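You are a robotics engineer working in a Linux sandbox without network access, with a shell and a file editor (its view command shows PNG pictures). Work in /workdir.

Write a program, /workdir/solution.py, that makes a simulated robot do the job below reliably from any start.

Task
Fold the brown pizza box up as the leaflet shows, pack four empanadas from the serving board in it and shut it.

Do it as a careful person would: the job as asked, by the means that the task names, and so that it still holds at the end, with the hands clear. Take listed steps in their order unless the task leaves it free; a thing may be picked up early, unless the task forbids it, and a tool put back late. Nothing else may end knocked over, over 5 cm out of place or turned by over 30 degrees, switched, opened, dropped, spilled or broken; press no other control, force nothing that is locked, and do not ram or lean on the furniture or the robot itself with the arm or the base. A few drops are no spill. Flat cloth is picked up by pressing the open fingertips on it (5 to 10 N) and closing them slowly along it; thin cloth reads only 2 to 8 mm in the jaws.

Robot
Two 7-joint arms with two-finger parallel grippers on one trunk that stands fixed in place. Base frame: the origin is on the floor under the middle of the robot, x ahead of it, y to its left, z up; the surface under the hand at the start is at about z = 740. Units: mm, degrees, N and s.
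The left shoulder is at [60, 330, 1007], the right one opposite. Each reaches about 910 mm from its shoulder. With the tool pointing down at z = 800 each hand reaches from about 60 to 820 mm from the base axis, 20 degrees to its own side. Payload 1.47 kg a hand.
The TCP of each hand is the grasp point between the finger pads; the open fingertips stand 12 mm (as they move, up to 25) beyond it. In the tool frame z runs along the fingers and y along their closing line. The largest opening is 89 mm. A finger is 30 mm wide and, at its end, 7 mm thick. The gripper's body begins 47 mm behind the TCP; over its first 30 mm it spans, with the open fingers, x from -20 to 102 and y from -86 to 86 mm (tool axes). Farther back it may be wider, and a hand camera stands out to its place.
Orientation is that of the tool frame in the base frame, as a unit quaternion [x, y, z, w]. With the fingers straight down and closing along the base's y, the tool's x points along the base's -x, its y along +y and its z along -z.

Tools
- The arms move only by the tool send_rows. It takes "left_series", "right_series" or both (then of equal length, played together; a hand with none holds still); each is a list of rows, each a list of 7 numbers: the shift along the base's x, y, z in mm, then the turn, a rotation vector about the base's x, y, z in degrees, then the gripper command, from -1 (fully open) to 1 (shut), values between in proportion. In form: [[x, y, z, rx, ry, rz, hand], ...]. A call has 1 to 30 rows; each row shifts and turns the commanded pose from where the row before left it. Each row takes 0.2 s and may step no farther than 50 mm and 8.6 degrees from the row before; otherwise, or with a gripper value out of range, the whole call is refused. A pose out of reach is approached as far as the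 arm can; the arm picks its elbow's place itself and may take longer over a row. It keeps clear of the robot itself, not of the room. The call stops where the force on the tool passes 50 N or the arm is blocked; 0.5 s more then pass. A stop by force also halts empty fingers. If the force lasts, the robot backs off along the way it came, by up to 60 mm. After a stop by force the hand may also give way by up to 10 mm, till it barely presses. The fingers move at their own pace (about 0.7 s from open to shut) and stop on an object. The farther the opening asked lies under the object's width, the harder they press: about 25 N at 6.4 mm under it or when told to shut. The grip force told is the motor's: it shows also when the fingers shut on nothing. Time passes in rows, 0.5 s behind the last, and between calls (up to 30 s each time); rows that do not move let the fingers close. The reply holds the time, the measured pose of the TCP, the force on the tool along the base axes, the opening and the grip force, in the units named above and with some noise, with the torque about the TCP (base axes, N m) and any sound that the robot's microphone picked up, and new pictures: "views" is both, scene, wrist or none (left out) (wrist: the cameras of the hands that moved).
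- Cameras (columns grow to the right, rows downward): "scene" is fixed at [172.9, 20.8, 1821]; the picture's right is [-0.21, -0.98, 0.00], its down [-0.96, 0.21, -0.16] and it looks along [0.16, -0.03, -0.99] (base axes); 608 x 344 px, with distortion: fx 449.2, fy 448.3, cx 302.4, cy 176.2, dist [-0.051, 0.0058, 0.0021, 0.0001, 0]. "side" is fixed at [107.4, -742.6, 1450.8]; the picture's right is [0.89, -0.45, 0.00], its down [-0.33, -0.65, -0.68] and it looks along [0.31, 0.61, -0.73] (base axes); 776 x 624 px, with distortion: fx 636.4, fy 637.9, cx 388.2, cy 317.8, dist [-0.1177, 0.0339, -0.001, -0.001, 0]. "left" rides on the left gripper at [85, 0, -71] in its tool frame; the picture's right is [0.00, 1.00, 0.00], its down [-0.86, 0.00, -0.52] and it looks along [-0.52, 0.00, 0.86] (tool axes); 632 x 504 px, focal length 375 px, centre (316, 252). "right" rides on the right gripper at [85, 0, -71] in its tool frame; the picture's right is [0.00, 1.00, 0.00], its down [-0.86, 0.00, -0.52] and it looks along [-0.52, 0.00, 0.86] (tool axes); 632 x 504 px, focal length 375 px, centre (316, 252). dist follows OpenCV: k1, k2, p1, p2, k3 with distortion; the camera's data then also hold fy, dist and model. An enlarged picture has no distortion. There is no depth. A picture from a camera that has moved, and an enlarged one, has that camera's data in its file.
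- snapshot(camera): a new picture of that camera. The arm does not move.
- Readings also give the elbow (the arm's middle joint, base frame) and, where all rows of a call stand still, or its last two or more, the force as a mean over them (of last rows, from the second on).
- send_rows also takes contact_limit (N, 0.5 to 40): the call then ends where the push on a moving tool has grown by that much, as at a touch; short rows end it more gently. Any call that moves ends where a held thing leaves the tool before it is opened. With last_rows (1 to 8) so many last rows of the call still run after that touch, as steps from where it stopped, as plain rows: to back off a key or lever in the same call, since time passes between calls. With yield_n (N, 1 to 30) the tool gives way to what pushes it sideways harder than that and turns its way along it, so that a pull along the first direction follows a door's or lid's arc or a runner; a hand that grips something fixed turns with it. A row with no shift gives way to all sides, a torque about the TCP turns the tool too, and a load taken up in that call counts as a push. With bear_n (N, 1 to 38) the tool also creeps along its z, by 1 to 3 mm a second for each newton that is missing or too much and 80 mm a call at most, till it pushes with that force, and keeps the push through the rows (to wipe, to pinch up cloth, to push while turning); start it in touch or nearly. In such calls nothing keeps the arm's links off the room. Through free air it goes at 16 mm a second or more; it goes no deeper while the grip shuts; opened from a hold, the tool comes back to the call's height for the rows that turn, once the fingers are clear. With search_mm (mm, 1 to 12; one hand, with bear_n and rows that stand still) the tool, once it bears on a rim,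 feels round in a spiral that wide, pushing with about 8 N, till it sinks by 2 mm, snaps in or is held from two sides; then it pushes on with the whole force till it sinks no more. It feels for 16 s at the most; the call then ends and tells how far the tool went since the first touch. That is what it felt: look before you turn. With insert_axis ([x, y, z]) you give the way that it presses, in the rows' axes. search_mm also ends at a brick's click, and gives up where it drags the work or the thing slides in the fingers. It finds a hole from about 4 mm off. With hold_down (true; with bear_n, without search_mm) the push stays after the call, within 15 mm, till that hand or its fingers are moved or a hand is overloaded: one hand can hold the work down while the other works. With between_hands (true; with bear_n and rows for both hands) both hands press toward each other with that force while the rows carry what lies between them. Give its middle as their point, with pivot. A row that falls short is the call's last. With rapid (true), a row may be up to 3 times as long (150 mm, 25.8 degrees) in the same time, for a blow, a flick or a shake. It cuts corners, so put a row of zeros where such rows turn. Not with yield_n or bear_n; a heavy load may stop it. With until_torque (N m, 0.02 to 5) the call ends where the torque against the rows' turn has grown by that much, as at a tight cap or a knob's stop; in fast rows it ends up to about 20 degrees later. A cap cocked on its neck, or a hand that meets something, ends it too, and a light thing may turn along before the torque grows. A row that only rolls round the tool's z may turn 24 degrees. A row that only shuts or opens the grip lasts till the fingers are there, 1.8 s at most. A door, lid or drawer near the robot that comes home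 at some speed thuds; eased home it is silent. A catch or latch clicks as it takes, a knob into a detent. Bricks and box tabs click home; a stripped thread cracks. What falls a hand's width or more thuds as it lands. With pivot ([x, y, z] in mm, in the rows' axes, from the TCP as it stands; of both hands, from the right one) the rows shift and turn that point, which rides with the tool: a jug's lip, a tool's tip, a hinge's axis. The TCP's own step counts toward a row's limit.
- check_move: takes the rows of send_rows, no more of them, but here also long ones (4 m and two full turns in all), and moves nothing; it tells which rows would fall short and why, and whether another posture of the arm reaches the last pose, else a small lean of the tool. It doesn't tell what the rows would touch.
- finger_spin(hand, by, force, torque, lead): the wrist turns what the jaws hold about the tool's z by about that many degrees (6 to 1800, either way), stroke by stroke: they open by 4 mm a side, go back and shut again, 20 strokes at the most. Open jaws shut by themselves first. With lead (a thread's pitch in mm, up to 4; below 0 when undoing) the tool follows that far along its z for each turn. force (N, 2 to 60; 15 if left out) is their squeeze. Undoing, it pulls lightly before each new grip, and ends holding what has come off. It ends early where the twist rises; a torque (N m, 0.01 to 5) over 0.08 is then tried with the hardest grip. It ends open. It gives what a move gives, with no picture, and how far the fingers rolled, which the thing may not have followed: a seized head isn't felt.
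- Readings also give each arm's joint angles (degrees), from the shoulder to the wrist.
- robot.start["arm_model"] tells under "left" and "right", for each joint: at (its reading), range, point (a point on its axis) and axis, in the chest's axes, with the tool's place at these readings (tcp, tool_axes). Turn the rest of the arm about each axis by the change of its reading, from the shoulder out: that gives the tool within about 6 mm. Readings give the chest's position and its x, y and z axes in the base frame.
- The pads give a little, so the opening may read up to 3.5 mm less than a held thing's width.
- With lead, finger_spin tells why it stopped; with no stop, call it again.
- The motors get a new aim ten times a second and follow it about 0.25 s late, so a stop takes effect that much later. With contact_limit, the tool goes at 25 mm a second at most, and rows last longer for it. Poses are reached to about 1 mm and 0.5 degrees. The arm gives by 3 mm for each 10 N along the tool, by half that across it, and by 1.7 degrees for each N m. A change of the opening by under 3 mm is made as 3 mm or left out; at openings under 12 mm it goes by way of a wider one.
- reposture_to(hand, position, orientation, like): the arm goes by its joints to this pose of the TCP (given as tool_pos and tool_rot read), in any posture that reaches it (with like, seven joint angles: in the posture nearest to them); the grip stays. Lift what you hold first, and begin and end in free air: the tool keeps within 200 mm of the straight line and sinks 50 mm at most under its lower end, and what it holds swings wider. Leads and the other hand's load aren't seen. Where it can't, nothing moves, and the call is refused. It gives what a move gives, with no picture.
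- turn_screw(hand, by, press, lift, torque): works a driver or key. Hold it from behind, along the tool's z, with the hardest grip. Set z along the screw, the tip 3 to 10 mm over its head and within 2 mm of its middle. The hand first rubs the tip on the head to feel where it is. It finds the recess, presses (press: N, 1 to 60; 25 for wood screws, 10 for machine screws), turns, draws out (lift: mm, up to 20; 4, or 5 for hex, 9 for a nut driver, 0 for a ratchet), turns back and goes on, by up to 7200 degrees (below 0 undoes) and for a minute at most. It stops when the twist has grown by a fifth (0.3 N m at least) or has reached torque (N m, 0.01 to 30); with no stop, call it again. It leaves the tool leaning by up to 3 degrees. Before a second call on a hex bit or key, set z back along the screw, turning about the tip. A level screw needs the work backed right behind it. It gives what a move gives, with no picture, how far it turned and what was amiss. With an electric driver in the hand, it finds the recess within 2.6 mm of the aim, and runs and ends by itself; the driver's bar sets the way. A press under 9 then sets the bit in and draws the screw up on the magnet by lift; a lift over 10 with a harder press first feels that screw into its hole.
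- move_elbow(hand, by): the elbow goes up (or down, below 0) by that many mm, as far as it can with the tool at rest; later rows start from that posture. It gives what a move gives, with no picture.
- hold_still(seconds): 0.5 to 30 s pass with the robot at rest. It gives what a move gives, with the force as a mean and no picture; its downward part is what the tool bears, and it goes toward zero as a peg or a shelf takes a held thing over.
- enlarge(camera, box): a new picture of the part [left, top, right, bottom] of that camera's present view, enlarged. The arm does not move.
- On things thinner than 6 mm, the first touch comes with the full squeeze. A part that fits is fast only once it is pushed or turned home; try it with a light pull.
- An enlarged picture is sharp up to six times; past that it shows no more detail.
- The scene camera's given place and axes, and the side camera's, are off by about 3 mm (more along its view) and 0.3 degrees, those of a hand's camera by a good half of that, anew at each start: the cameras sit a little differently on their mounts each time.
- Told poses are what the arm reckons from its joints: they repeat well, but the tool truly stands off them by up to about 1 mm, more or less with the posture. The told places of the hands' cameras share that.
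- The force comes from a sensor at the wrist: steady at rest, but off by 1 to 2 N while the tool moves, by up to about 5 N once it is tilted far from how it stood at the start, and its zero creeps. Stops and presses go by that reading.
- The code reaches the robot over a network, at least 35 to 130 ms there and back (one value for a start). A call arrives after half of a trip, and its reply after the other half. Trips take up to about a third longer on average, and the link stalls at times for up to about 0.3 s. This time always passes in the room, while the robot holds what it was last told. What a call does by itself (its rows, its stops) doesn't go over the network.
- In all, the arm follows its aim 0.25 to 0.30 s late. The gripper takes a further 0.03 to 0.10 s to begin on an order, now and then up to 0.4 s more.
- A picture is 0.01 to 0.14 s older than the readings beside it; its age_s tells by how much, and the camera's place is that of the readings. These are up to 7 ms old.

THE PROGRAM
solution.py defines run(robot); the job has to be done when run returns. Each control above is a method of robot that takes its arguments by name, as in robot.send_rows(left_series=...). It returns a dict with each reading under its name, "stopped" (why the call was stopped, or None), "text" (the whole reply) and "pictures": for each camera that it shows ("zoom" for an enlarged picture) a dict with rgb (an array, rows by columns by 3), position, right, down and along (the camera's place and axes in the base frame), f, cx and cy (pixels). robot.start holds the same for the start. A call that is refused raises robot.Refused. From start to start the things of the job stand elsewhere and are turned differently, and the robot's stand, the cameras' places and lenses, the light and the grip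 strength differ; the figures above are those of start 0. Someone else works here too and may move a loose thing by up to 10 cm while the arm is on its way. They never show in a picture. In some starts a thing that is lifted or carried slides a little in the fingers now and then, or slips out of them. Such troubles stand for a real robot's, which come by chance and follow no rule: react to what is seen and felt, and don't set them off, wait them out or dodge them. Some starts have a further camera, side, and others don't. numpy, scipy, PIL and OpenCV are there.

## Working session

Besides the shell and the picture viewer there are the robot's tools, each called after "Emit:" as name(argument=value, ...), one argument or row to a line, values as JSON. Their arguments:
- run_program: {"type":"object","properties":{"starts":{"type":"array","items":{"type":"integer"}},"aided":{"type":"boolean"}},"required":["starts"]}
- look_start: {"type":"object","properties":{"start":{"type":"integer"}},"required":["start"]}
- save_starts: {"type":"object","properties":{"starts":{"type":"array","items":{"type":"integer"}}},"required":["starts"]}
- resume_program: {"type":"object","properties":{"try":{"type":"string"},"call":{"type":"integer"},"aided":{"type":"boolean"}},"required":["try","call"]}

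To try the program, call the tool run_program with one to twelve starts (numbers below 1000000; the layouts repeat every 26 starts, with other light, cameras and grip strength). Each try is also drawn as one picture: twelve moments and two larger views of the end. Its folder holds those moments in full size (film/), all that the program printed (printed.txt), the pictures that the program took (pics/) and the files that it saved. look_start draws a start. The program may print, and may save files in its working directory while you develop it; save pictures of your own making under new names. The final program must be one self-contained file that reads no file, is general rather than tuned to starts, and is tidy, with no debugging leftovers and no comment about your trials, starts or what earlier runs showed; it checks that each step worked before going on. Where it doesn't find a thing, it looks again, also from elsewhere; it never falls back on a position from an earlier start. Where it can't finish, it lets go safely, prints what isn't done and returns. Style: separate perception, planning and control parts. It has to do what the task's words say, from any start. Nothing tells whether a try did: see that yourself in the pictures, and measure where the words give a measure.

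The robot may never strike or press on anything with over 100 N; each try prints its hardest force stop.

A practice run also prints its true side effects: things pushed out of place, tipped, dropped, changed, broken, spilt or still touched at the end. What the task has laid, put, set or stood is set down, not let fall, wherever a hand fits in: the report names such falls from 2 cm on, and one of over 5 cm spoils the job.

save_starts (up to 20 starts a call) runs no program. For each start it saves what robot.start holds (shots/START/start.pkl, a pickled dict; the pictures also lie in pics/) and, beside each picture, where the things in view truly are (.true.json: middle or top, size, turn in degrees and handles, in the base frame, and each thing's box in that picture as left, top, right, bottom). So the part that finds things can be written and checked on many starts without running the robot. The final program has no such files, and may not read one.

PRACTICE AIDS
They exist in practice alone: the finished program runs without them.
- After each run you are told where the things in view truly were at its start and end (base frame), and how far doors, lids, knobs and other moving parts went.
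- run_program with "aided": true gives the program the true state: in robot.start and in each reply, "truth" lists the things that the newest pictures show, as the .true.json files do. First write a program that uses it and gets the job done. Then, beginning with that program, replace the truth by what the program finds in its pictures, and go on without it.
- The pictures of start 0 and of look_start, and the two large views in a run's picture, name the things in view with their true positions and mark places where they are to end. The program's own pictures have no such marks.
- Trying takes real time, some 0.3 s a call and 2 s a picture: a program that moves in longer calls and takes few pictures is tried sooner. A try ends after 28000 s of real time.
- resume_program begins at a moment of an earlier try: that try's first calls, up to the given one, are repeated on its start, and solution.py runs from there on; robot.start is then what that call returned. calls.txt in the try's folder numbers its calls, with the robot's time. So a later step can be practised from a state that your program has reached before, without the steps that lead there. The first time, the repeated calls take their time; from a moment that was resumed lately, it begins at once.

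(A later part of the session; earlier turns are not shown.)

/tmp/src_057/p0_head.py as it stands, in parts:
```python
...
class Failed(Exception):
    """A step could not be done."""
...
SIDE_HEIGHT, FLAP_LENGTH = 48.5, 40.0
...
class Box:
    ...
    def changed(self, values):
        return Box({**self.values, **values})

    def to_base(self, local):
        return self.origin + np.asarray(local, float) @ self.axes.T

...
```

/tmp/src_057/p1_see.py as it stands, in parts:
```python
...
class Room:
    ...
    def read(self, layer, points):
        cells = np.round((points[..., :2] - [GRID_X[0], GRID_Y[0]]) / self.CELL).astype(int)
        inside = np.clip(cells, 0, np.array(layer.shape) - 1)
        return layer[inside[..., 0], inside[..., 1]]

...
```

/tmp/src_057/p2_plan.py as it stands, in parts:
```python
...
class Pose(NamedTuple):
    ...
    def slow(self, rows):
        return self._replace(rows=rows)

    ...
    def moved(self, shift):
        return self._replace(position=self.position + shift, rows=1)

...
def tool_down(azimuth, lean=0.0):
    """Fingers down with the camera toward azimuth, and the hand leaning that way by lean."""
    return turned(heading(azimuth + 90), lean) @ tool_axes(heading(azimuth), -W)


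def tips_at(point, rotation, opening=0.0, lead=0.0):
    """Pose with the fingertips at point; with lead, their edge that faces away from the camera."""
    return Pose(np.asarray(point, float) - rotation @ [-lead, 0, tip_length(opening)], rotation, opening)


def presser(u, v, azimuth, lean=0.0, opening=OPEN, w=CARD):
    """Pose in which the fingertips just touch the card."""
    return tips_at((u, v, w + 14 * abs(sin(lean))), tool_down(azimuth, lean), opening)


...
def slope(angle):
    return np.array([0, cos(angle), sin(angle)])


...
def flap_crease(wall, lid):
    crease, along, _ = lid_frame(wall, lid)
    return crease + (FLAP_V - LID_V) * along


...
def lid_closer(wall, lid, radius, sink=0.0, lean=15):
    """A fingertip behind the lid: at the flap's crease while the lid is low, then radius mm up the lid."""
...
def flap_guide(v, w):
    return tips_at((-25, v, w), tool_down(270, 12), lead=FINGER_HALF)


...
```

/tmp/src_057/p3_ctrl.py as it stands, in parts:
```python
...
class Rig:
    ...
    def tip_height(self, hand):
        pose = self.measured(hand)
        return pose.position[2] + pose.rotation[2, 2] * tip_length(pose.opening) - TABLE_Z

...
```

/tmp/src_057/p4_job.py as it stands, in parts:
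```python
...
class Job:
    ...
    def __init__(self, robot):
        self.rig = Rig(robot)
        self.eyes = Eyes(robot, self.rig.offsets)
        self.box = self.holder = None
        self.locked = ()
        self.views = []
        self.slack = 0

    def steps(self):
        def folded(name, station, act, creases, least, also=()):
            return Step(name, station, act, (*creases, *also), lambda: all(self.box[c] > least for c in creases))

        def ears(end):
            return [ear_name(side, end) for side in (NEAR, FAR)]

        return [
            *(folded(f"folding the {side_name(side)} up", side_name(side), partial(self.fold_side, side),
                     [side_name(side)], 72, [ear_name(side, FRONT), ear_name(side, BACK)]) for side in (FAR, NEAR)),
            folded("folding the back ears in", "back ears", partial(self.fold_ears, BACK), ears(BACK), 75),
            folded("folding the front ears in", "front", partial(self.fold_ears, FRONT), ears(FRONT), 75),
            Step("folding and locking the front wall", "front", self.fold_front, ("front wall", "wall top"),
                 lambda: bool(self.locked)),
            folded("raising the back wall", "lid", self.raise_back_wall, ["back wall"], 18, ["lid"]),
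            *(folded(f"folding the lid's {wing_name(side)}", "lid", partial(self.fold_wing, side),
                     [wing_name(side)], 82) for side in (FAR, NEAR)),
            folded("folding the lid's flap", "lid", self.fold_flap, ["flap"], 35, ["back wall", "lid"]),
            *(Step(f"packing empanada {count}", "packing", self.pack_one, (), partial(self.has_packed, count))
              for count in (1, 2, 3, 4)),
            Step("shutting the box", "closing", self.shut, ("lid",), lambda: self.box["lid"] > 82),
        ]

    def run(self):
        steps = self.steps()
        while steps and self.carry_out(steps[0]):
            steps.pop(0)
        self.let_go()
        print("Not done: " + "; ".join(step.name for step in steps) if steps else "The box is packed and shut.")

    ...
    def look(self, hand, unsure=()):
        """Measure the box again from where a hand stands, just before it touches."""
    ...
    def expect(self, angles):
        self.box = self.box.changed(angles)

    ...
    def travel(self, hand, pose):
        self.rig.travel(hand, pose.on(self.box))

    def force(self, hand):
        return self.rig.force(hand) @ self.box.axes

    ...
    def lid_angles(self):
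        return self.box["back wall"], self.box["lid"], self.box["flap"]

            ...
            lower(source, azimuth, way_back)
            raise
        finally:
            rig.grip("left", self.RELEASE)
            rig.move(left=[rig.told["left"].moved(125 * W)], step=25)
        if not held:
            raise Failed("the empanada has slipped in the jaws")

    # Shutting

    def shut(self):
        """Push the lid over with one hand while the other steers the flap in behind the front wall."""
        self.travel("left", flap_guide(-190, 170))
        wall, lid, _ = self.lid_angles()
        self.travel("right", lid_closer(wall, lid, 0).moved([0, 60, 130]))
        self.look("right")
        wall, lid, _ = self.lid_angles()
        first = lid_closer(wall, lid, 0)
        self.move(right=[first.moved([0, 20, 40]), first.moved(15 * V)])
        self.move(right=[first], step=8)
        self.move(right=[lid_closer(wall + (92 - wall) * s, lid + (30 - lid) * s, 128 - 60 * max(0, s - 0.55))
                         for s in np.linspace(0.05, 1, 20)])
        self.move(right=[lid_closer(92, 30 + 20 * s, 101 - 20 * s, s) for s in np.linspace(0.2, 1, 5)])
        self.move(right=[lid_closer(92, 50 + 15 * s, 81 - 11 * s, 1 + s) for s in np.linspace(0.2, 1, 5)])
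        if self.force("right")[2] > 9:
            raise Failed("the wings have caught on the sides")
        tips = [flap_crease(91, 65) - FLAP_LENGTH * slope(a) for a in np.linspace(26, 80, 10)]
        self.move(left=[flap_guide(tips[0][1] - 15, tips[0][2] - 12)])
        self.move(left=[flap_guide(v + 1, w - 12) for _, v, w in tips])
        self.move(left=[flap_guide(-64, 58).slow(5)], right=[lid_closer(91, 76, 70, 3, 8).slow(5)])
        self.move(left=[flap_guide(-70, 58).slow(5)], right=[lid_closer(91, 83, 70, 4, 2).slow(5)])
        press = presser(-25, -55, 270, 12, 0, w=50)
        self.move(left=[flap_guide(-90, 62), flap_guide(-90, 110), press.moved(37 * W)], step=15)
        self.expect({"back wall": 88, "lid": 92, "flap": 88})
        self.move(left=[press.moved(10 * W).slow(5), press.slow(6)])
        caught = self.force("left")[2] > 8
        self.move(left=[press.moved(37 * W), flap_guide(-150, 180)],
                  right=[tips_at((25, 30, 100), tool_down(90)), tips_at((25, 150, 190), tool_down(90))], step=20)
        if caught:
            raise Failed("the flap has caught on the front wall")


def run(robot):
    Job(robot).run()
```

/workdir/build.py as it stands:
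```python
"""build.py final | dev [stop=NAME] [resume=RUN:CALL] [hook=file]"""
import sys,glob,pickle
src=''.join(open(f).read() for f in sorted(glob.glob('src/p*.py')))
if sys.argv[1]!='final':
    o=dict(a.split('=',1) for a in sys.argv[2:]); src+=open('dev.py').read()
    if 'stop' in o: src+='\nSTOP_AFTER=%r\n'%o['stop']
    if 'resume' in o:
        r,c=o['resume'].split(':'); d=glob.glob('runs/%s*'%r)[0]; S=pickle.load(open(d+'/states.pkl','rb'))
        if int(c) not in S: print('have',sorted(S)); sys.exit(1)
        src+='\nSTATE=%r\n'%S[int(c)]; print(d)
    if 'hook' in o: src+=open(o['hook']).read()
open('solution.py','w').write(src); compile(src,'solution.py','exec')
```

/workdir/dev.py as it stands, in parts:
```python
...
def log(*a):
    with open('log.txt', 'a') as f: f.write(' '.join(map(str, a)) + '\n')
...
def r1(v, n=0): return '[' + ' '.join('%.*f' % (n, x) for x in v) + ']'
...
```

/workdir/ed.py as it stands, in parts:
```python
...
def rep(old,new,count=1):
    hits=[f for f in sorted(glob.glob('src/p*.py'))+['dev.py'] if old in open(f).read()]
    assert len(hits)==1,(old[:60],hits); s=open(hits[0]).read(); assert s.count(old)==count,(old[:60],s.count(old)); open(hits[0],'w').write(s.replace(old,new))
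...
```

View /workdir/my/m.png

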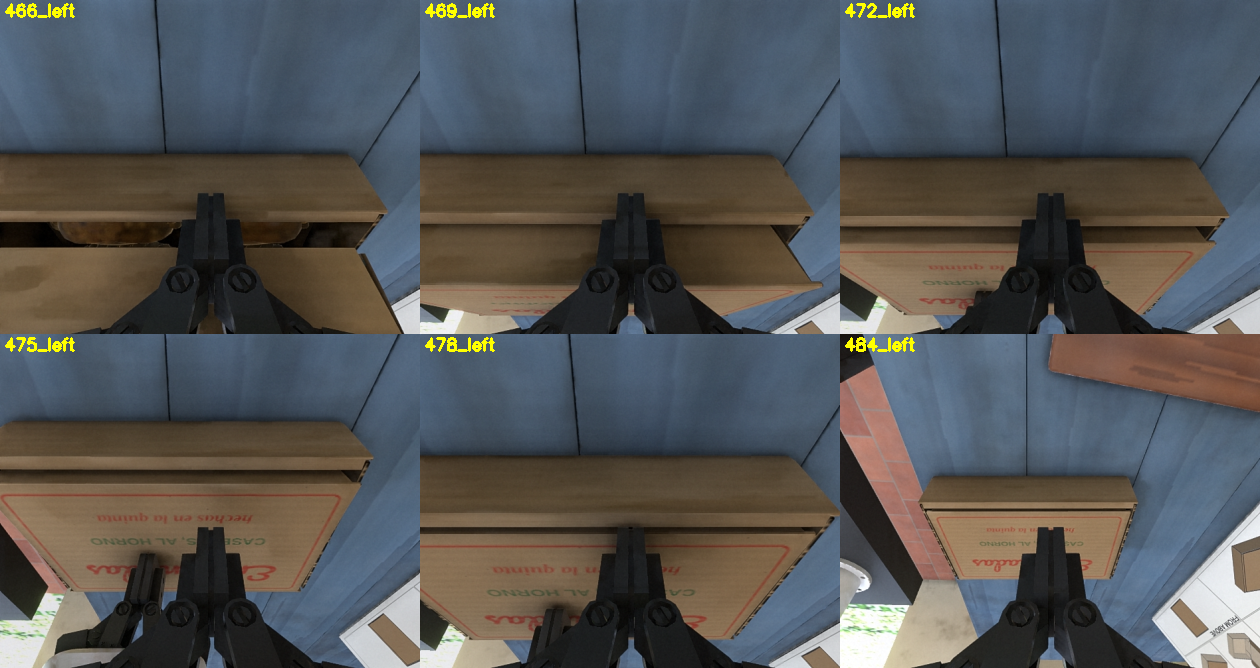

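```bash
cd /workdir && cat ed.py && cat > /tmp/e1.py <<'E'
p='src/p4_job.py'; s=open(p).read()
a=s.index('    def shut(self):'); b=s.index('\n\ndef run(robot):')
s=s[:a]+'''    def shut(self):
        """Push the lid over with one hand while the other steers the flap in behind the front wall."""
        self.lid_home = False
        self.travel("left", flap_guide(-190, 170))
        self.travel("right", lid_closer(self.box["back wall"], self.box["lid"], 0).moved([0, 60, 130]))
        self.look("left")
        self.swing_lid_over()
        self.tuck_flap()
        self.press_lid_home()

    def is_shut(self):
        """From above, a lid that is ajar looks shut; so it must also have been felt to go home."""
        return self.lid_home and self.box["lid"] > 82 and self.box["flap"] > 70

    def swing_lid_over(self):
        """Stand the back wall up and lower the lid till its wings are between the sides."""
        wall, lid, _ = self.lid_angles()
        first = lid_closer(wall, lid, 0)
        self.move(right=[first.moved([0, 20, 40]), first.moved(15 * V)])
        self.move(right=[first], step=8)
        self.move(right=[lid_closer(wall + (92 - wall) * s, lid + (30 - lid) * s, 128 - 60 * max(0, s - 0.55))
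                         for s in np.linspace(0.05, 1, 20)])
        self.move(right=[lid_closer(92, 30 + 20 * s, 101 - 20 * s, s) for s in np.linspace(0.2, 1, 5)])
        self.move(right=[lid_closer(92, 50 + 15 * s, 81 - 11 * s, 1 + s) for s in np.linspace(0.2, 1, 5)])
        self.expect({"back wall": 88, "lid": 60})
        if self.force("right")[2] > 9:
            raise Failed("the wings have caught on the sides")

    def tuck_flap(self):
        """Push the flap in and lower the lid; if the flap lands on the front wall, ease off and push it farther."""
        tips = [flap_crease(91, 65) - FLAP_LENGTH * slope(a) for a in np.linspace(26, 80, 10)]
        self.move(left=[flap_guide(tips[0][1] - 15, tips[0][2] - 12)])
        self.move(left=[flap_guide(v + 1, w - 12) for _, v, w in tips])
        self.expect({"lid": 76, "flap": 88})
        for v in self.FLAP_PUSHES:
            self.move(left=[flap_guide(v, 59).slow(3)], right=[lid_closer(92, 65, 70, 2).slow(3)])
            self.move(left=[flap_guide(v, 59).slow(5)], right=[lid_closer(91, 76, 70, 3, 8).slow(5)])
            if self.force("right")[2] < 14:
                self.move(left=[flap_guide(-70, 58).slow(5)], right=[lid_closer(91, 83, 70, 4, 2).slow(5)])
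                if self.force("right")[2] < 10:
                    return
        raise Failed("the flap has caught on the front wall")

    def press_lid_home(self):
        """Press the lid's front edge down, feeling whether it gets level with the walls."""
        press = presser(-25, -55, 270, 12, 0, w=50)
        self.move(left=[flap_guide(-90, 62), flap_guide(-90, 110), press.moved(47 * W)], step=15)
        self.move(left=[press], step=2.5, contact_limit=8)
        self.lid_home = self.rig.tip_height("left") < 58
        self.move(left=[press.moved(47 * W), flap_guide(-150, 180)],
                  right=[tips_at((25, 30, 100), tool_down(90)), tips_at((25, 150, 190), tool_down(90))], step=20)
        if not self.lid_home:
            raise Failed("the lid won't go home")
        self.expect({"lid": 92})
'''+s[b:]
s=s.replace('''    # Shutting

''','''    # Shutting

    FLAP_PUSHES = -58, -51, -44

''')
s=s.replace('''self.shut, ("lid",), lambda: self.box["lid"] > 82),''','''self.shut, ("lid", "flap"), self.is_shut),''')
s=s.replace('''        self.locked = ()
        self.views''','''        self.locked = ()
        self.lid_home = False
        self.views''')
open(p,'w').write(s)
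E
python3 /tmp/e1.py; diff /tmp/src_057/p4_job.py src/p4_job.py | grep -c '^[<>]'
cat > h_shut.py <<'E'

def hook(job):
    P = job.rig.robot
    move = job.move
    def fine():
        g = lambda k: (P.fresh.get(k) or {}).get('now')
        bw, ld, fl = g('back wall'), g('lid'), g('lid flap')
        if None not in (bw, ld, fl):
            c = flap_crease(bw, ld); tip = c + FLAP_LENGTH * slope(bw + ld + fl)
            log('     bw %.1f ld %.1f flap %.1f crease %s tip %s' % (bw, ld, fl, r1(c[1:], 1), r1(tip[1:], 1)), 'top', g('wall top'), 'front', P.fresh.get('front wall', {}).get('centre'))
    def m(**k):
        r = move(**k); fine(); return r
    job.move = m
    FAULT(job)
    job.run()
HOOK = hook
def FAULT(job): pass
E
python3 build.py dev resume=057_start149:386 hook=h_shut.py
```

```text
import glob
def rep(old,new,count=1):
    hits=[f for f in sorted(glob.glob('src/p*.py'))+['dev.py'] if old in open(f).read()]
    assert len(hits)==1,(old[:60],hits); s=open(hits[0]).read(); assert s.count(old)==count,(old[:60],s.count(old)); open(hits[0],'w').write(s.replace(old,new))
def between(a,b,new):
    hits=[f for f in sorted(glob.glob('src/p*.py'))+['dev.py'] if a in open(f).read()]
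    assert len(hits)==1,(a[:60],hits); s=open(hits[0]).read(); i=s.index(a); j=s.index(b,i) if b else len(s); open(hits[0],'w').write(s[:i]+new+s[j:])
53
runs/057_start149
```

Emit:
resume_program(
  try="057_start149",
  call=386,
  aided=true,
)

```text
start 149: the program ran to its end; ended at 790 s after 31 calls; force stops 0; side effects: none; picture: runs/059_start149/film.png
truly, at the start (base frame, mm): brown pizza box middle [427.0, -194.0, 741.0], turned -176.0 degrees; empanada middle [566.0, 108.0, 766.0], turned -102.0 degrees; brown pizza box inside top [427.0, -195.0, 743.0], turned -176.0 degrees; empanada middle [641.0, 92.0, 766.0], turned -95.0 degrees; empanada middle [490.0, 108.0, 766.0], turned -93.0 degrees; empanada middle [717.0, 88.0, 766.0], turned -100.0 degrees; serving board middle [601.0, 99.0, 746.0], turned -97.0 degrees; brown pizza box inner wall middle [416.0, -34.0, 741.0], turned to -0.0 degrees (shut 90.0, open 0.0); brown pizza box wall top middle [418.0, -61.0, 741.0], turned to -0.0 degrees (shut 90.0, open 0.0); brown pizza box front wall middle [420.0, -88.0, 741.0], turned to -0.0 degrees (shut 90.0, open 0.0); brown pizza box back wall middle [435.0, -299.0, 741.0], turned to -0.0 degrees (shut 90.0, open 0.0); brown pizza box left front ear middle [565.0, -76.0, 741.0], turned to -0.0 degrees (shut 90.0, open 0.0); brown pizza box right side middle [282.0, -204.0, 741.0], turned to 0.0 degrees (shut 90.0, open 0.0); brown pizza box left side middle [573.0, -183.0, 741.0], turned to 0.0 degrees (shut 90.0, open 0.0); brown pizza box right front ear middle [274.0, -97.0, 741.0], turned to -0.0 degrees (shut 90.0, open 0.0); brown pizza box right back ear middle [290.0, -309.0, 741.0], turned to 0.0 degrees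 (shut 90.0, open 0.0)
truly, at the end (base frame, mm): brown pizza box lid middle [431.0, -167.0, 790.0], turned to 91.4 degrees (shut 90.0, open 0.0); brown pizza box back wall middle [435.0, -243.0, 766.0], turned to 88.6 degrees (shut 90.0, open 0.0)
truly, parts that move: brown pizza box inner wall turns from 90 (shut) to 0 (open) degrees: -0 at the start, -0 to 96.4 on the way, 96.4 at the end; brown pizza box wall top turns from 90 (shut) to 0 (open) degrees: -0 at the start, -0 to 82.6 on the way, 82.6 at the end; brown pizza box front wall turns from 90 (shut) to 0 (open) degrees: -0 at the start, -0 to 89.4 on the way, 89.4 at the end; brown pizza box back wall turns from 90 (shut) to 0 (open) degrees: -0 at the start, -0 to 90.5 on the way, 88.6 at the end; brown pizza box left front ear turns from 90 (shut) to 0 (open) degrees: -0 at the start, -0 to -0 on the way, -0 at the end; brown pizza box right side turns from 90 (shut) to 0 (open) degrees: 0 at the start, 0 to 89.1 on the way, 89.1 at the end; brown pizza box left side turns from 90 (shut) to 0 (open) degrees: 0 at the start, 0 to 89.1 on the way, 89.1 at the end; brown pizza box right front ear turns from 90 (shut) to 0 (open) degrees: -0 at the start, -0 to -0 on the way, -0 at the end
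The box is packed and shut.
```

```bash
cd /workdir; cut -c1-200 runs/059_start149/log.txt; cp /tmp/solution_057.py solution.py
```

```text
387 t744 repo reposture<travel<survey<st |l [-42 -330 433] F[1 -0 0] o88.3 nbe=85 fbe=88 nw=90 fw=90 flap=48 bw=26 lid=16 
388 t744 repo reposture<travel<survey<st |r [-8 175 433] F[-0 -0 0] o88.8 
  390 survey box(429.9 -159.2 183.8) nbe=86 fbe=86 nw=89 fw=89 flap=51 bw=23 lid=17 TRUE(430.0 -161.0 184.0) || nbe=85 fbe=88 nw=90 fw=90 flap=48 bw=26 lid=16
STEP shutting the box call 391 wall 6
392 t746 send*1 travel<shut<hook |l [-42 -334 422] F[1 -1 0] o0.0 
393 t749 repo reposture<travel<shut<hook |l [-25 -204 166] F[-1 -0 -0] o0.0 
394 t750 send*1 travel<shut<hook |r [-8 178 421] F[-0 0 0] o0.0 
395 t752 repo reposture<travel<shut<hook |r [25 311 221] F[0 -0 1] o0.0 nw=90 fw=90 lid=16 
  396 look box(429.4 -160.2 183.9) nbe=87 fbe=87 nw=89 fw=90 flap=51 bw=23 lid=17 TRUE(430.0 -161.0 184.0) || nw=90 fw=90 flap=48 lid=16
398 t754 send*5 m<swing_lid_over<shut<hook |r [25 265 91] F[-0 -0 1] o0.0 nbe=85 fbe=88 bw=26 
     bw 25.6 ld 15.6 flap 48.5 crease [240.2 123.2] tip [240.4 163.2] top 82.6 front [425.0, -79.0, 766.0]
399 t755 send*2 m<swing_lid_over<shut<hook |r [25 251 90] F[0 -0 0] o0.0 
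     bw 25.6 ld 15.6 flap 48.5 crease [240.2 123.2] tip [240.4 163.2] top 82.6 front [425.0, -79.0, 766.0]
400 t759 send*20 m<swing_lid_over<shut<hook |r [25 42 132] F[-1 0 1] o0.0 nbe=90 fbe=90 bw=89 lid=35 
     bw 88.7 ld 35.0 flap 48.5 crease [-2.4 177.1] tip [-42.0 182.5] top 82.6 front None
401 t761 send*5 m<swing_lid_over<shut<hook |r [25 31 96] F[-0 0 3] o0.0 bw=90 lid=53 
     bw 90.5 ld 52.9 flap 48.5 crease [-41.8 141.0] tip [-81.0 132.7] top 82.6 front [425.0, -79.0, 766.0]
402 t763 send*5 m<swing_lid_over<shut<hook |r [25 29 73] F[-1 -1 2] o0.0 fbe=90 lid=68 
     bw 90.5 ld 68.5 flap 48.5 crease [-61.9 104.6] tip [-97.3 86.1] top 82.6 front [425.0, -79.0, 766.0]
403 t765 send*3 m<tuck_flap<shut<hook |l [-25 -126 80] F[-1 0 -0] o0.0 
     bw 90.5 ld 68.2 flap 48.5 crease [-61.6 105.3] tip [-97.1 87.0] top 82.6 front [425.0, -79.0, 766.0]
404 t767 send*10 m<tuck_flap<shut<hook |l [-25 -82 58] F[-1 -4 0] o0.0 fw=90 flap=101 lid=69 
     bw 89.7 ld 68.7 flap 101.1 crease [-60.6 106.1] tip [-67.9 66.7] top 82.6 front [425.0, -79.0, 766.0]
405 t768 send*3 m<tuck_flap<shut<hook |l [-25 -75 56] F[-1 -4 -0] o0.0 |r [25 30 74] F[-0 2 3] o0.0 flap=111 
     bw 89.5 ld 69.1 flap 111.4 crease [-60.6 105.6] tip [-60.6 65.6] top 82.6 front [425.0, -79.0, 766.0]
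406 t770 send*5 m<tuck_flap<shut<hook |l [-24 -76 54] F[-1 -4 -0] o0.0 |r [24 27 66] F[2 3 10] o0.0 flap=116 lid=76 
     bw 89.6 ld 76.2 flap 115.7 crease [-66.6 87.3] tip [-58.6 48.1] top 82.6 front [425.0, -79.0, 766.0]
407 t772 send*5 m<tuck_flap<shut<hook |l [-25 -85 56] F[-0 -2 -1] o0.0 |r [24 26 56] F[0 2 4] o0.0 flap=92 bw=89 lid=87 
     bw 88.6 ld 87.3 flap 91.6 crease [-70.0 60.6] tip [-71.8 20.7] top 82.6 front [425.0, -79.0, 766.0]
408 t774 send*10 m<press_lid_home<shut<hook |l [-25 -55 101] F[-1 -0 -0] o0.0 fbe=90 flap=91 lid=88 
     bw 88.7 ld 87.9 flap 91.3 crease [-70.2 58.8] tip [-71.7 18.8] top 82.6 front [425.0, -79.0, 766.0]
409 t779 send*19 m<press_lid_home<shut<hook |l [-25 -56 54] F[-1 -0 1] o0.0 fw=90 flap=89 lid=91 
     bw 88.6 ld 91.3 flap 88.6 crease [-70.4 50.0] tip [-71.5 10.0] top 82.6 front [425.0, -79.0, 766.0]
410 t781 send*11 m<press_lid_home<shut<hook |l [-25 -165 178] F[-1 1 0] o0.0 |r [26 150 190] F[0 -0 0] o0.0 fbe=90 flap=88 
     bw 88.6 ld 91.4 flap 88.5 crease [-70.4 49.7] tip [-71.5 9.7] top 82.6 front [425.0, -79.0, 766.0]
411 t783 send*1 travel<survey<hook |l [-25 -167 189] F[-1 0 -0] o88.8 
412 t786 repo reposture<travel<survey<ho |l [-43 -331 433] F[1 -0 0] o88.8 fw=90 
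413 t787 send*1 travel<survey<hook |r [26 150 202] F[-0 -0 0] o88.8 
414 t789 repo reposture<travel<survey<ho |r [-9 174 433] F[-0 -0 -0] o88.8 
  416 survey box(430.0 -159.7 183.6) nbe=83 fbe=83 nw=89 fw=90 flap=88 bw=89 lid=90 || nbe=90 fbe=90 bw=89 lid=91
PRINT The box is packed and shut.
```

```bash
cd /workdir && PYTHONPATH=. python3 - <<'E'
from ed import *
rep("FLAP_PUSHES = -58, -51, -44","FLAP_PUSHES = -60, -53, -46")
rep('''            if self.force("right")[2] < 14:
                self.move(left=[flap_guide(-70, 58).slow(5)], right=[lid_closer(91, 83, 70, 4, 2).slow(5)])
                if self.force("right")[2] < 10:
                    return
''','''            self.move(left=[flap_guide(-70, 58).slow(5)], right=[lid_closer(91, 83, 70, 4, 2).slow(5)])
            if self.force("right")[2] < 10:
                return
''')
E
cp h_shut.py h_shut2.py; cat >> h_shut2.py <<'E'
def FAULT(job):
    tuck = job.tuck_flap
    def bad():
        job.tuck_flap = tuck
        o = job.box.to_base([0, -13, 0]); job.box = job.box.changed({'x': o[0], 'y': o[1]})
        press = job.press_lid_home
        tuck()
    job.tuck_flap = bad
E
python3 build.py dev resume=057_start149:386 hook=h_shut2.py
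```

```text
runs/057_start149
```

Emit:
resume_program(
  try="057_start149",
  call=386,
  aided=true,
)

```text
start 149: the program ran to its end; ended at 790 s after 31 calls; force stops 0; side effects: none; picture: runs/060_start149/film.png
truly, at the start (base frame, mm): brown pizza box middle [427.0, -194.0, 741.0], turned -176.0 degrees; empanada middle [566.0, 108.0, 766.0], turned -102.0 degrees; brown pizza box inside top [427.0, -195.0, 743.0], turned -176.0 degrees; empanada middle [641.0, 92.0, 766.0], turned -95.0 degrees; empanada middle [490.0, 108.0, 766.0], turned -93.0 degrees; empanada middle [717.0, 88.0, 766.0], turned -100.0 degrees; serving board middle [601.0, 99.0, 746.0], turned -97.0 degrees; brown pizza box inner wall middle [416.0, -34.0, 741.0], turned to -0.0 degrees (shut 90.0, open 0.0); brown pizza box wall top middle [418.0, -61.0, 741.0], turned to -0.0 degrees (shut 90.0, open 0.0); brown pizza box front wall middle [420.0, -88.0, 741.0], turned to -0.0 degrees (shut 90.0, open 0.0); brown pizza box back wall middle [435.0, -299.0, 741.0], turned to -0.0 degrees (shut 90.0, open 0.0); brown pizza box left front ear middle [565.0, -76.0, 741.0], turned to -0.0 degrees (shut 90.0, open 0.0); brown pizza box right side middle [282.0, -204.0, 741.0], turned to 0.0 degrees (shut 90.0, open 0.0); brown pizza box left side middle [573.0, -183.0, 741.0], turned to 0.0 degrees (shut 90.0, open 0.0); brown pizza box right front ear middle [274.0, -97.0, 741.0], turned to -0.0 degrees (shut 90.0, open 0.0); brown pizza box right back ear middle [290.0, -309.0, 741.0], turned to 0.0 degrees (shut 90.0, open 0.0)
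truly, at the end (base frame, mm): brown pizza box back wall middle [433.0, -234.0, 766.0], turned to 89.1 degrees (shut 90.0, open 0.0); brown pizza box lid middle [431.0, -158.0, 790.0], turned to 90.3 degrees (shut 90.0, open 0.0)
truly, parts that move: brown pizza box inner wall turns from 90 (shut) to 0 (open) degrees: -0 at the start, -0 to 96.4 on the way, 96.4 at the end; brown pizza box wall top turns from 90 (shut) to 0 (open) degrees: -0 at the start, -0 to 82.6 on the way, 82.6 at the end; brown pizza box front wall turns from 90 (shut) to 0 (open) degrees: -0 at the start, -0 to 89.4 on the way, 89.4 at the end; brown pizza box back wall turns from 90 (shut) to 0 (open) degrees: -0 at the start, -0 to 90.5 on the way, 89.1 at the end; brown pizza box left front ear turns from 90 (shut) to 0 (open) degrees: -0 at the start, -0 to -0 on the way, -0 at the end; brown pizza box right side turns from 90 (shut) to 0 (open) degrees: 0 at the start, 0 to 89.1 on the way, 89.1 at the end; brown pizza box left side turns from 90 (shut) to 0 (open) degrees: 0 at the start, 0 to 89.1 on the way, 89.1 at the end; brown pizza box right front ear turns from 90 (shut) to 0 (open) degrees: -0 at the start, -0 to -0 on the way, -0 at the end
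The box is packed and shut.
```

```bash
cd /workdir; sed -n '/tuck_flap/,$p' runs/060_start149/log.txt | cut -c1-180; cp /tmp/solution_057.py solution.py
```

```text
403 t765 send*3 m<tuck_flap<bad<shut<hook |l [-25 -124 80] F[-1 0 -0] o0.0 
     bw 90.5 ld 68.1 flap 48.5 crease [-61.5 105.6] tip [-97.1 87.3] top 82.6 front [425.0, -79.0, 766.0]
404 t768 send*10 m<tuck_flap<bad<shut<hook |l [-25 -82 56] F[-2 -5 -0] o0.0 fw=90 flap=73 lid=67 
     bw 89.5 ld 67.4 flap 72.8 crease [-58.9 109.8] tip [-84.8 79.3] top 82.6 front [425.0, -79.0, 766.0]
405 t769 send*3 m<tuck_flap<bad<shut<hook |l [-26 -78 54] F[-2 -5 -0] o0.0 |r [24 33 76] F[2 7 7] o0.0 flap=95 lid=66 
     bw 90.5 ld 66.0 flap 94.9 crease [-59.3 110.7] tip [-72.1 72.8] top 82.6 front [428.0, -71.0, 766.0]
406 t771 send*5 m<tuck_flap<bad<shut<hook |l [-25 -77 54] F[-1 -4 -3] o0.0 |r [24 29 65] F[-0 4 7] o0.0 flap=104 lid=76 
     bw 90.5 ld 76.5 flap 104.0 crease [-68.1 84.1] tip [-67.4 44.1] top 82.6 front [429.0, -71.0, 766.0]
407 t772 send*5 m<tuck_flap<bad<shut<hook |l [-26 -84 56] F[-1 -0 -0] o0.0 |r [25 26 55] F[-1 1 2] o0.0 flap=92 bw=89 lid=87 
     bw 89.4 ld 86.8 flap 92.4 crease [-70.8 59.8] tip [-71.7 19.9] top 82.6 front [429.0, -71.0, 766.0]
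408 t775 send*10 m<press_lid_home<shut<hook |l [-26 -54 101] F[-1 -0 0] o0.0 fbe=90 
     bw 89.3 ld 87.1 flap 92.1 crease [-70.7 59.3] tip [-71.8 19.3] top 82.6 front [429.0, -71.0, 766.0]
409 t779 send*19 m<press_lid_home<shut<hook |l [-26 -55 55] F[-1 -0 2] o0.0 fw=90 flap=90 lid=90 
     bw 89.2 ld 90.2 flap 89.7 crease [-70.9 51.3] tip [-71.5 11.3] top 82.6 front [429.0, -71.0, 766.0]
410 t782 send*11 m<press_lid_home<shut<hook |l [-25 -164 177] F[-1 0 -0] o0.0 |r [26 151 190] F[-0 -0 0] o0.0 fbe=90 
     bw 89.1 ld 90.3 flap 89.6 crease [-70.8 51.3] tip [-71.5 11.3] top 82.6 front [429.0, -71.0, 766.0]
411 t784 send*1 travel<survey<hook |l [-25 -167 189] F[-1 0 -0] o88.8 
412 t786 repo reposture<travel<survey<ho |l [-43 -319 434] F[1 -0 0] o88.8 fw=90 
413 t787 send*1 travel<survey<hook |r [26 151 202] F[-0 -0 0] o88.8 
414 t789 repo reposture<travel<survey<ho |r [-7 187 434] F[0 -0 0] o88.8 
  416 survey box(430.7 -151.2 181.6) nbe=82 fbe=82 nw=89 fw=90 flap=88 bw=90 lid=90 || nbe=90 fbe=90 bw=89 lid=90
PRINT The box is packed and shut.
```

```bash
cd /workdir && cp h_shut.py h_shut2.py; cat >> h_shut2.py <<'E'
def FAULT(job):
    global flap_guide
    real, move = flap_guide, job.move
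    st = {'n': 0}
    def short(v, w): return real(min(v, -73.5) if st['n'] < 3 else v, w)
    flap_guide = short
    def m(**k):
        r = move(**k)
        if 'left' in k and 'right' in k: st['n'] += 1
        return r
    job.move = m
E
python3 build.py dev resume=057_start149:386 hook=h_shut2.py
```

```text
runs/057_start149
```

Emit:
resume_program(
  try="057_start149",
  call=386,
  aided=true,
)

```text
start 149: the program ran to its end; ended at 794 s after 34 calls; force stops 0; side effects: none; picture: runs/061_start149/film.png
truly, at the start (base frame, mm): brown pizza box middle [427.0, -194.0, 741.0], turned -176.0 degrees; empanada middle [566.0, 108.0, 766.0], turned -102.0 degrees; brown pizza box inside top [427.0, -195.0, 743.0], turned -176.0 degrees; empanada middle [641.0, 92.0, 766.0], turned -95.0 degrees; empanada middle [490.0, 108.0, 766.0], turned -93.0 degrees; empanada middle [717.0, 88.0, 766.0], turned -100.0 degrees; serving board middle [601.0, 99.0, 746.0], turned -97.0 degrees; brown pizza box inner wall middle [416.0, -34.0, 741.0], turned to -0.0 degrees (shut 90.0, open 0.0); brown pizza box wall top middle [418.0, -61.0, 741.0], turned to -0.0 degrees (shut 90.0, open 0.0); brown pizza box front wall middle [420.0, -88.0, 741.0], turned to -0.0 degrees (shut 90.0, open 0.0); brown pizza box back wall middle [435.0, -299.0, 741.0], turned to -0.0 degrees (shut 90.0, open 0.0); brown pizza box left front ear middle [565.0, -76.0, 741.0], turned to -0.0 degrees (shut 90.0, open 0.0); brown pizza box right side middle [282.0, -204.0, 741.0], turned to 0.0 degrees (shut 90.0, open 0.0); brown pizza box left side middle [573.0, -183.0, 741.0], turned to 0.0 degrees (shut 90.0, open 0.0); brown pizza box right front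 ear middle [274.0, -97.0, 741.0], turned to -0.0 degrees (shut 90.0, open 0.0); brown pizza box right back ear middle [290.0, -309.0, 741.0], turned to 0.0 degrees (shut 90.0, open 0.0)
truly, at the end (base frame, mm): brown pizza box lid middle [428.0, -184.0, 791.0], turned to 91.5 degrees (shut 90.0, open 0.0); brown pizza box back wall middle [429.0, -260.0, 766.0], turned to 87.2 degrees (shut 90.0, open 0.0); brown pizza box left lid wing middle [546.0, -180.0, 773.0], turned to 88.7 degrees (shut 90.0, open 0.0)
truly, parts that move: brown pizza box inner wall turns from 90 (shut) to 0 (open) degrees: -0 at the start, -0 to 96.4 on the way, 94.6 at the end; brown pizza box wall top turns from 90 (shut) to 0 (open) degrees: -0 at the start, -0 to 84.5 on the way, 84.5 at the end; brown pizza box front wall turns from 90 (shut) to 0 (open) degrees: -0 at the start, -0 to 89.4 on the way, 89.4 at the end; brown pizza box back wall turns from 90 (shut) to 0 (open) degrees: -0 at the start, -0 to 90.5 on the way, 87.2 at the end; brown pizza box left front ear turns from 90 (shut) to 0 (open) degrees: -0 at the start, -0 to -0 on the way, -0 at the end; brown pizza box right side turns from 90 (shut) to 0 (open) degrees: 0 at the start, 0 to 89.1 on the way, 89.1 at the end; brown pizza box left side turns from 90 (shut) to 0 (open) degrees: 0 at the start, 0 to 89.1 on the way, 89.1 at the end; brown pizza box right front ear turns from 90 (shut) to 0 (open) degrees: -0 at the start, -0 to -0 on the way, -0 at the end
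The box is packed and shut.
```

```bash
cd /workdir; sed -n '/tuck_flap/,$p' runs/061_start149/log.txt | cut -c1-180 | head -70; cp /tmp/solution_057.py solution.py
```

```text
403 t765 send*3 m<tuck_flap<shut<hook |l [-25 -125 80] F[-1 0 -0] o0.0 
     bw 90.5 ld 68.4 flap 48.5 crease [-61.8 104.8] tip [-97.3 86.4] top 82.6 front [425.0, -79.0, 766.0]
404 t767 send*10 m<tuck_flap<shut<hook |l [-26 -90 58] F[-1 -3 0] o0.0 fw=90 flap=89 bw=89 lid=70 
     bw 88.8 ld 70.5 flap 88.8 crease [-60.7 103.8] tip [-75.6 66.7] top 82.6 front [425.0, -79.0, 766.0]
405 t768 send*3 m<tuck_flap<shut<hook |l [-26 -89 57] F[-1 -3 0] o0.0 |r [25 29 73] F[-0 1 2] o0.0 nbe=89 bw=88 lid=72 
     bw 88.1 ld 71.5 flap 88.6 crease [-60.4 103.0] tip [-75.3 65.9] top 82.6 front [425.0, -79.0, 766.0]
406 t770 send*5 m<tuck_flap<shut<hook |l [-25 -91 56] F[-1 -4 -0] o0.0 |r [24 28 68] F[5 5 15] o0.0 flap=86 lid=77 
     bw 88.0 ld 76.7 flap 85.8 crease [-64.5 90.1] tip [-77.8 52.4] top 82.8 front [425.0, -79.0, 766.0]
407 t772 send*5 m<tuck_flap<shut<hook |l [-25 -91 56] F[-0 -6 1] o0.0 |r [24 26 69] F[13 9 34] o0.0 nbe=90 flap=88 bw=90 lid=74 
     bw 90.2 ld 74.4 flap 88.3 crease [-66.3 90.4] tip [-78.0 52.1] top 83.3 front [426.0, -79.0, 766.0]
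408 t773 send*3 m<tuck_flap<shut<hook |l [-25 -68 57] F[-1 -1 0] o0.0 |r [25 29 73] F[-0 -0 0] o0.0 nbe=89 flap=91 bw=86 lid=80 
     bw 86.1 ld 80.4 flap 91.3 crease [-64.1 85.3] tip [-72.5 46.2] top 84.5 front [428.0, -95.0, 766.0]
409 t774 send*5 m<tuck_flap<shut<hook |l [-25 -68 57] F[-1 0 -0] o0.0 |r [25 27 64] F[1 2 3] o0.0 fw=89 flap=92 lid=84 
     bw 86.5 ld 83.7 flap 91.5 crease [-66.4 75.7] tip [-72.2 36.1] top 84.5 front [428.0, -95.0, 766.0]
410 t777 send*5 m<tuck_flap<shut<hook |l [-24 -84 56] F[-1 0 -0] o0.0 |r [25 26 56] F[-2 0 3] o0.0 fbe=89 nw=89 flap=90 bw=87 lid=89 
     bw 87.0 ld 89.2 flap 89.5 crease [-68.7 59.8] tip [-71.7 19.9] top 84.5 front [428.0, -95.0, 766.0]
411 t780 send*10 m<press_lid_home<shut<hook |l [-25 -55 100] F[-1 0 0] o0.0 flap=89 lid=90 
     bw 87.1 ld 89.6 flap 89.2 crease [-68.9 58.5] tip [-71.8 18.6] top 84.5 front [428.0, -95.0, 766.0]
412 t784 send*19 m<press_lid_home<shut<hook |l [-25 -55 53] F[-1 -0 2] o0.0 nbe=90 fw=89 flap=88 lid=92 
     bw 87.2 ld 91.5 flap 87.9 crease [-69.2 53.1] tip [-71.6 13.2] top 84.5 front [428.0, -95.0, 766.0]
413 t787 send*11 m<press_lid_home<shut<hook |l [-24 -164 177] F[-1 0 -0] o0.0 |r [26 150 190] F[-0 -0 0] o0.0 nbe=89 fbe=90 
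     bw 87.2 ld 91.5 flap 87.8 crease [-69.2 53.1] tip [-71.6 13.2] top 84.5 front [428.0, -95.0, 766.0]
414 t788 send*1 travel<survey<hook |l [-24 -167 189] F[-1 0 0] o88.8 
415 t790 repo reposture<travel<survey<ho |l [-43 -332 434] F[1 0 1] o88.8 fw=89 
416 t792 send*1 travel<survey<hook |r [26 150 202] F[0 -0 0] o88.8 
417 t794 repo reposture<travel<survey<ho |r [-8 174 432] F[-0 -0 0] o88.8 
  419 survey box(427.9 -175.6 180.4) nbe=82 fbe=84 nw=89 fw=90 flap=88 bw=88 lid=91 || nbe=89 fbe=90 fw=89 bw=87 lid=92
PRINT The box is packed and shut.
```

```bash
cd /workdir && PYTHONPATH=. python3 - <<'E'
from ed import *
rep('''            self.move(left=[flap_guide(v, 59).slow(3)], right=[lid_closer(92, 65, 70, 2).slow(3)])
''','''            self.move(left=[flap_guide(v, 59).slow(3)])
''')
rep('''            if self.force("right")[2] < 10:
                return
''','''            if self.force("right")[2] < 10:
                return
            self.move(right=[lid_closer(92, 65, 70, 2).slow(4)])
''')
E
cp h_shut.py h_shut2.py; cat >> h_shut2.py <<'E'
def FAULT(job):
    global flap_guide
    real, tuck = flap_guide, job.tuck_flap
    def bad():
        global flap_guide
        job.tuck_flap = tuck; job.FLAP_PUSHES = (-73.5,)
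        flap_guide = lambda v, w: real(min(v, -73.5), w)
        try: tuck()
        finally: flap_guide = real; del job.FLAP_PUSHES
    job.tuck_flap = bad
E
python3 build.py dev resume=057_start149:386 hook=h_shut2.py
```

```text
runs/057_start149
```

Emit:
resume_program(
  try="057_start149",
  call=386,
  aided=true,
)

```text
start 149: the program ran to its end; ended at 836 s after 57 calls; force stops 0; side effects: none; picture: runs/062_start149/film.png
truly, at the start (base frame, mm): brown pizza box middle [427.0, -194.0, 741.0], turned -176.0 degrees; empanada middle [566.0, 108.0, 766.0], turned -102.0 degrees; brown pizza box inside top [427.0, -195.0, 743.0], turned -176.0 degrees; empanada middle [641.0, 92.0, 766.0], turned -95.0 degrees; empanada middle [490.0, 108.0, 766.0], turned -93.0 degrees; empanada middle [717.0, 88.0, 766.0], turned -100.0 degrees; serving board middle [601.0, 99.0, 746.0], turned -97.0 degrees; brown pizza box inner wall middle [416.0, -34.0, 741.0], turned to -0.0 degrees (shut 90.0, open 0.0); brown pizza box wall top middle [418.0, -61.0, 741.0], turned to -0.0 degrees (shut 90.0, open 0.0); brown pizza box front wall middle [420.0, -88.0, 741.0], turned to -0.0 degrees (shut 90.0, open 0.0); brown pizza box back wall middle [435.0, -299.0, 741.0], turned to -0.0 degrees (shut 90.0, open 0.0); brown pizza box left front ear middle [565.0, -76.0, 741.0], turned to -0.0 degrees (shut 90.0, open 0.0); brown pizza box right side middle [282.0, -204.0, 741.0], turned to 0.0 degrees (shut 90.0, open 0.0); brown pizza box left side middle [573.0, -183.0, 741.0], turned to 0.0 degrees (shut 90.0, open 0.0); brown pizza box right front ear middle [274.0, -97.0, 741.0], turned to -0.0 degrees (shut 90.0, open 0.0); brown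 pizza box right back ear middle [290.0, -309.0, 741.0], turned to 0.0 degrees (shut 90.0, open 0.0)
truly, at the end (base frame, mm): brown pizza box middle [440.0, -53.0, 741.0], turned 166.0 degrees; empanada middle [500.0, -40.0, 757.0], turned -13.0 degrees; brown pizza box inside top [439.0, -54.0, 743.0], turned 166.0 degrees; empanada middle [395.0, -15.0, 757.0], turned -13.0 degrees; empanada middle [485.0, -102.0, 757.0], turned -13.0 degrees; empanada middle [381.0, -77.0, 757.0], turned -13.0 degrees; brown pizza box lid flap middle [412.0, -168.0, 937.0], turned to 65.7 degrees (shut 90.0, open 0.0); brown pizza box left lid wing middle [528.0, -185.0, 857.0], turned to 89.7 degrees (shut 90.0, open 0.0); brown pizza box lid middle [410.0, -175.0, 851.0], turned to 38.0 degrees (shut 90.0, open 0.0); brown pizza box right lid wing middle [301.0, -130.0, 857.0], turned to 90.0 degrees (shut 90.0, open 0.0); brown pizza box wall top middle [458.0, 24.0, 790.0], turned to 84.2 degrees (shut 90.0, open 0.0); brown pizza box front wall middle [459.0, 27.0, 766.0], turned to 89.4 degrees (shut 90.0, open 0.0); brown pizza box inner wall middle [458.0, 20.0, 767.0], turned to 94.9 degrees (shut 90.0, open 0.0)
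truly, parts that move: brown pizza box inner wall turns from 90 (shut) to 0 (open) degrees: -0 at the start, -0 to 96.4 on the way, 94.9 at the end; brown pizza box wall top turns from 90 (shut) to 0 (open) degrees: -0 at the start, -0 to 84.2 on the way, 84.2 at the end; brown pizza box front wall turns from 90 (shut) to 0 (open) degrees: -0 at the start, -0 to 89.4 on the way, 89.4 at the end; brown pizza box back wall turns from 90 (shut) to 0 (open) degrees: -0 at the start, -0 to 90.5 on the way, 44.6 at the end; brown pizza box left front ear turns from 90 (shut) to 0 (open) degrees: -0 at the start, -0 to -0 on the way, -0 at the end; brown pizza box right side turns from 90 (shut) to 0 (open) degrees: 0 at the start, 0 to 88.9 on the way, 88.9 at the end; brown pizza box left side turns from 90 (shut) to 0 (open) degrees: 0 at the start, 0 to 88.9 on the way, 88.9 at the end; brown pizza box right front ear turns from 90 (shut) to 0 (open) degrees: -0 at the start, -0 to -0 on the way, -0 at the end
Trouble with shutting the box: the flap has caught on the front wall
The box is packed and shut.
```

```bash
cd /workdir; sed -n '/tuck_flap/,$p' runs/062_start149/log.txt | cut -c1-170 | sed 's/ o0.0//g' | tail -n +7 | head -75; cp /tmp/solution_057.py solution.py
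```

```text
406 t771 send*5 m<tuck_flap<bad<shut<hook |l [-25 -89 55] F[-1 -4 -0] |r [24 30 68] F[6 6 15] flap=88 lid=77 
     bw 87.7 ld 76.9 flap 87.9 crease [-64.2 90.3] tip [-76.2 52.2] top 83.0 front [425.0, -79.0, 766.0]
407 t773 send*5 m<tuck_flap<bad<shut<hook |l [-25 -90 55] F[-0 -5 0] |r [24 28 69] F[13 8 34] nbe=90 flap=91 bw=90 lid=74 
     bw 90.4 ld 74.1 flap 91.3 crease [-66.4 90.6] tip [-76.2 51.8] top 84.0 front [425.0, -79.0, 766.0]
408 t774 send*4 m<tuck_flap<bad<shut<hook |r [25 30 72] F[0 -0 0] nbe=89 flap=75 bw=86 lid=80 
     bw 86.0 ld 79.6 flap 74.6 crease [-63.4 87.7] tip [-83.3 52.9] top 84.2 front [426.0, -86.0, 766.0]
PRINT Trouble with shutting the box: the flap has caught on the front wall
409 t777 send*11 let_go<hook |l [-24 -103 193] F[-1 0 -0] o14.0 flap=49 lid=77 
410 t780 send*11 let_go<hook |r [25 49 210] F[0 -0 1] o14.0 nbe=87 bw=55 lid=49 
411 t782 send*1 travel<survey<hook |l [-24 -105 205] F[-1 0 -0] o88.8 
412 t784 repo reposture<travel<survey<ho |l [-44 -332 433] F[1 -0 0] o88.8 nbe=86 flap=50 
413 t785 send*1 travel<survey<hook |r [25 52 222] F[-0 -0 0] o88.3 flap=49 bw=49 lid=44 
414 t787 repo reposture<travel<survey<ho |r [-8 174 432] F[-0 -0 0] o88.3 fbe=88 
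  416 survey box(428.4 -173.9 184.0) nbe=87 fbe=87 nw=88 fw=89 flap=93 bw=86 lid=85 TRUE(428.0 -176.0 184.0) || nbe=86 fbe=88 nw=90 fw=90 flap=49 bw=49 lid=44
418 t789 send*1 travel<shut<hook |l [-45 -350 422] F[1 -0 0] 
419 t791 repo reposture<travel<shut<hook |l [-25 -205 167] F[-1 -0 -0] 
420 t793 send*1 travel<shut<hook |r [-10 164 422] F[0 -0 0] 
421 t795 repo reposture<travel<shut<hook |r [26 160 177] F[-0 -0 1] nbe=86 nw=90 bw=49 
  422 look box(427.7 -175.2 184.2) nbe=87 fbe=87 nw=88 fw=89 flap=93 bw=91 lid=84 TRUE(428.0 -176.0 184.0) || nbe=86 fbe=88 nw=90 fw=90 flap=49 bw=49 lid=44
424 t797 send*5 m<swing_lid_over<shut<hook |r [23 112 49] F[0 2 5] nbe=88 bw=69 lid=52 
     bw 68.6 ld 52.3 flap 49.0 crease [20.5 177.7] tip [-18.9 184.8] top 84.2 front None
425 t798 send*2 m<swing_lid_over<shut<hook |r [23 95 50] F[1 2 8] nbe=89 fbe=89 bw=87 
     bw 86.8 ld 52.3 flap 49.0 crease [-31.5 149.9] tip [-71.1 144.2] top 84.2 front None
426 t803 send*23 m<swing_lid_over<shut<hook |r [25 42 132] F[-0 -0 0] nbe=86 fbe=88 bw=50 lid=44 
     bw 49.6 ld 44.5 flap 49.0 crease [101.8 190.9] tip [69.8 214.9] top 84.2 front [449.0, 28.0, 766.0]
427 t804 send*5 m<swing_lid_over<shut<hook |r [25 31 96] F[-0 -0 0] 
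     bw 49.6 ld 44.5 flap 49.0 crease [101.8 190.9] tip [69.8 214.9] top 84.2 front [449.0, 28.0, 766.0]
428 t806 send*5 m<swing_lid_over<shut<hook |r [25 30 73] F[0 -0 0] 
     bw 49.6 ld 44.5 flap 49.0 crease [101.8 190.9] tip [69.8 214.9] top 84.2 front [449.0, 28.0, 766.0]
429 t807 send*3 m<tuck_flap<shut<hook |l [-26 -125 79] F[-1 0 -0] 
     bw 49.6 ld 44.5 flap 49.0 crease [101.8 190.9] tip [69.8 214.9] top 84.2 front [449.0, 28.0, 766.0]
430 t810 send*10 m<tuck_flap<shut<hook |l [-25 -80 57] F[-1 0 -0] fbe=88 
     bw 49.6 ld 44.5 flap 49.0 crease [101.8 190.9] tip [69.8 214.9] top 84.2 front [449.0, 28.0, 766.0]
431 t811 send*3 m<tuck_flap<shut<hook |l [-25 -75 56] F[-1 -0 0] 
     bw 49.6 ld 44.5 flap 49.0 crease [101.8 190.9] tip [69.8 214.9] top 84.2 front [449.0, 28.0, 766.0]
432 t813 send*5 m<tuck_flap<shut<hook |l [-25 -75 56] F[-1 -0 -0] |r [24 27 62] F[-0 -0 1] 
     bw 49.6 ld 44.5 flap 49.0 crease [101.8 190.9] tip [69.8 214.9] top 84.2 front [449.0, 28.0, 766.0]
433 t814 send*5 m<tuck_flap<shut<hook |l [-25 -85 54] F[-1 0 -0] |r [25 26 55] F[-0 -0 0] bw=51 lid=45 
     bw 51.2 ld 45.0 flap 49.0 crease [95.2 191.3] tip [62.3 214.1] top 84.2 front [449.0, 28.0, 766.0]
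434 t817 send*10 m<press_lid_home<shut<hook |l [-27 -56 103] F[-1 -6 4] nw=90 flap=51 bw=46 lid=46 
     bw 45.5 ld 46.2 flap 51.4 crease [110.7 188.9] tip [78.8 212.9] top 84.2 front None
435 t821 send*19 m<press_lid_home<shut<hook |l [-28 -56 57] F[-1 -7 6] nbe=85 flap=128 bw=37 lid=54 
     bw 36.9 ld 53.9 flap 128.4 crease [117.9 183.5] tip [86.9 158.2] top 84.2 front None
436 t825 send*11 m<press_lid_home<shut<hook |l [-25 -165 177] F[-1 0 -0] |r [25 149 190] F[-0 -0 0] flap=66 lid=38 
437 t826 send*1 travel<survey<hook |l [-25 -168 189] F[-1 0 -0] o88.8 
438 t828 repo reposture<travel<survey<ho |l [-46 -347 433] F[1 -0 0] o88.8 fbe=88 bw=45 
439 t830 send*1 travel<survey<hook |r [25 149 202] F[0 -0 0] o88.8 
440 t831 repo reposture<travel<survey<ho |r [-9 159 433] F[-0 -0 0] o88.8 
  442 survey box(434.5 -68.8 346.3) nbe=84 fbe=85 nw=88 fw=89 flap=88 bw=52 lid=113 TRUE(440.0 -53.0 166.0) || nw=90 fw=90 flap=66 lid=38
PRINT The box is packed and shut.
```

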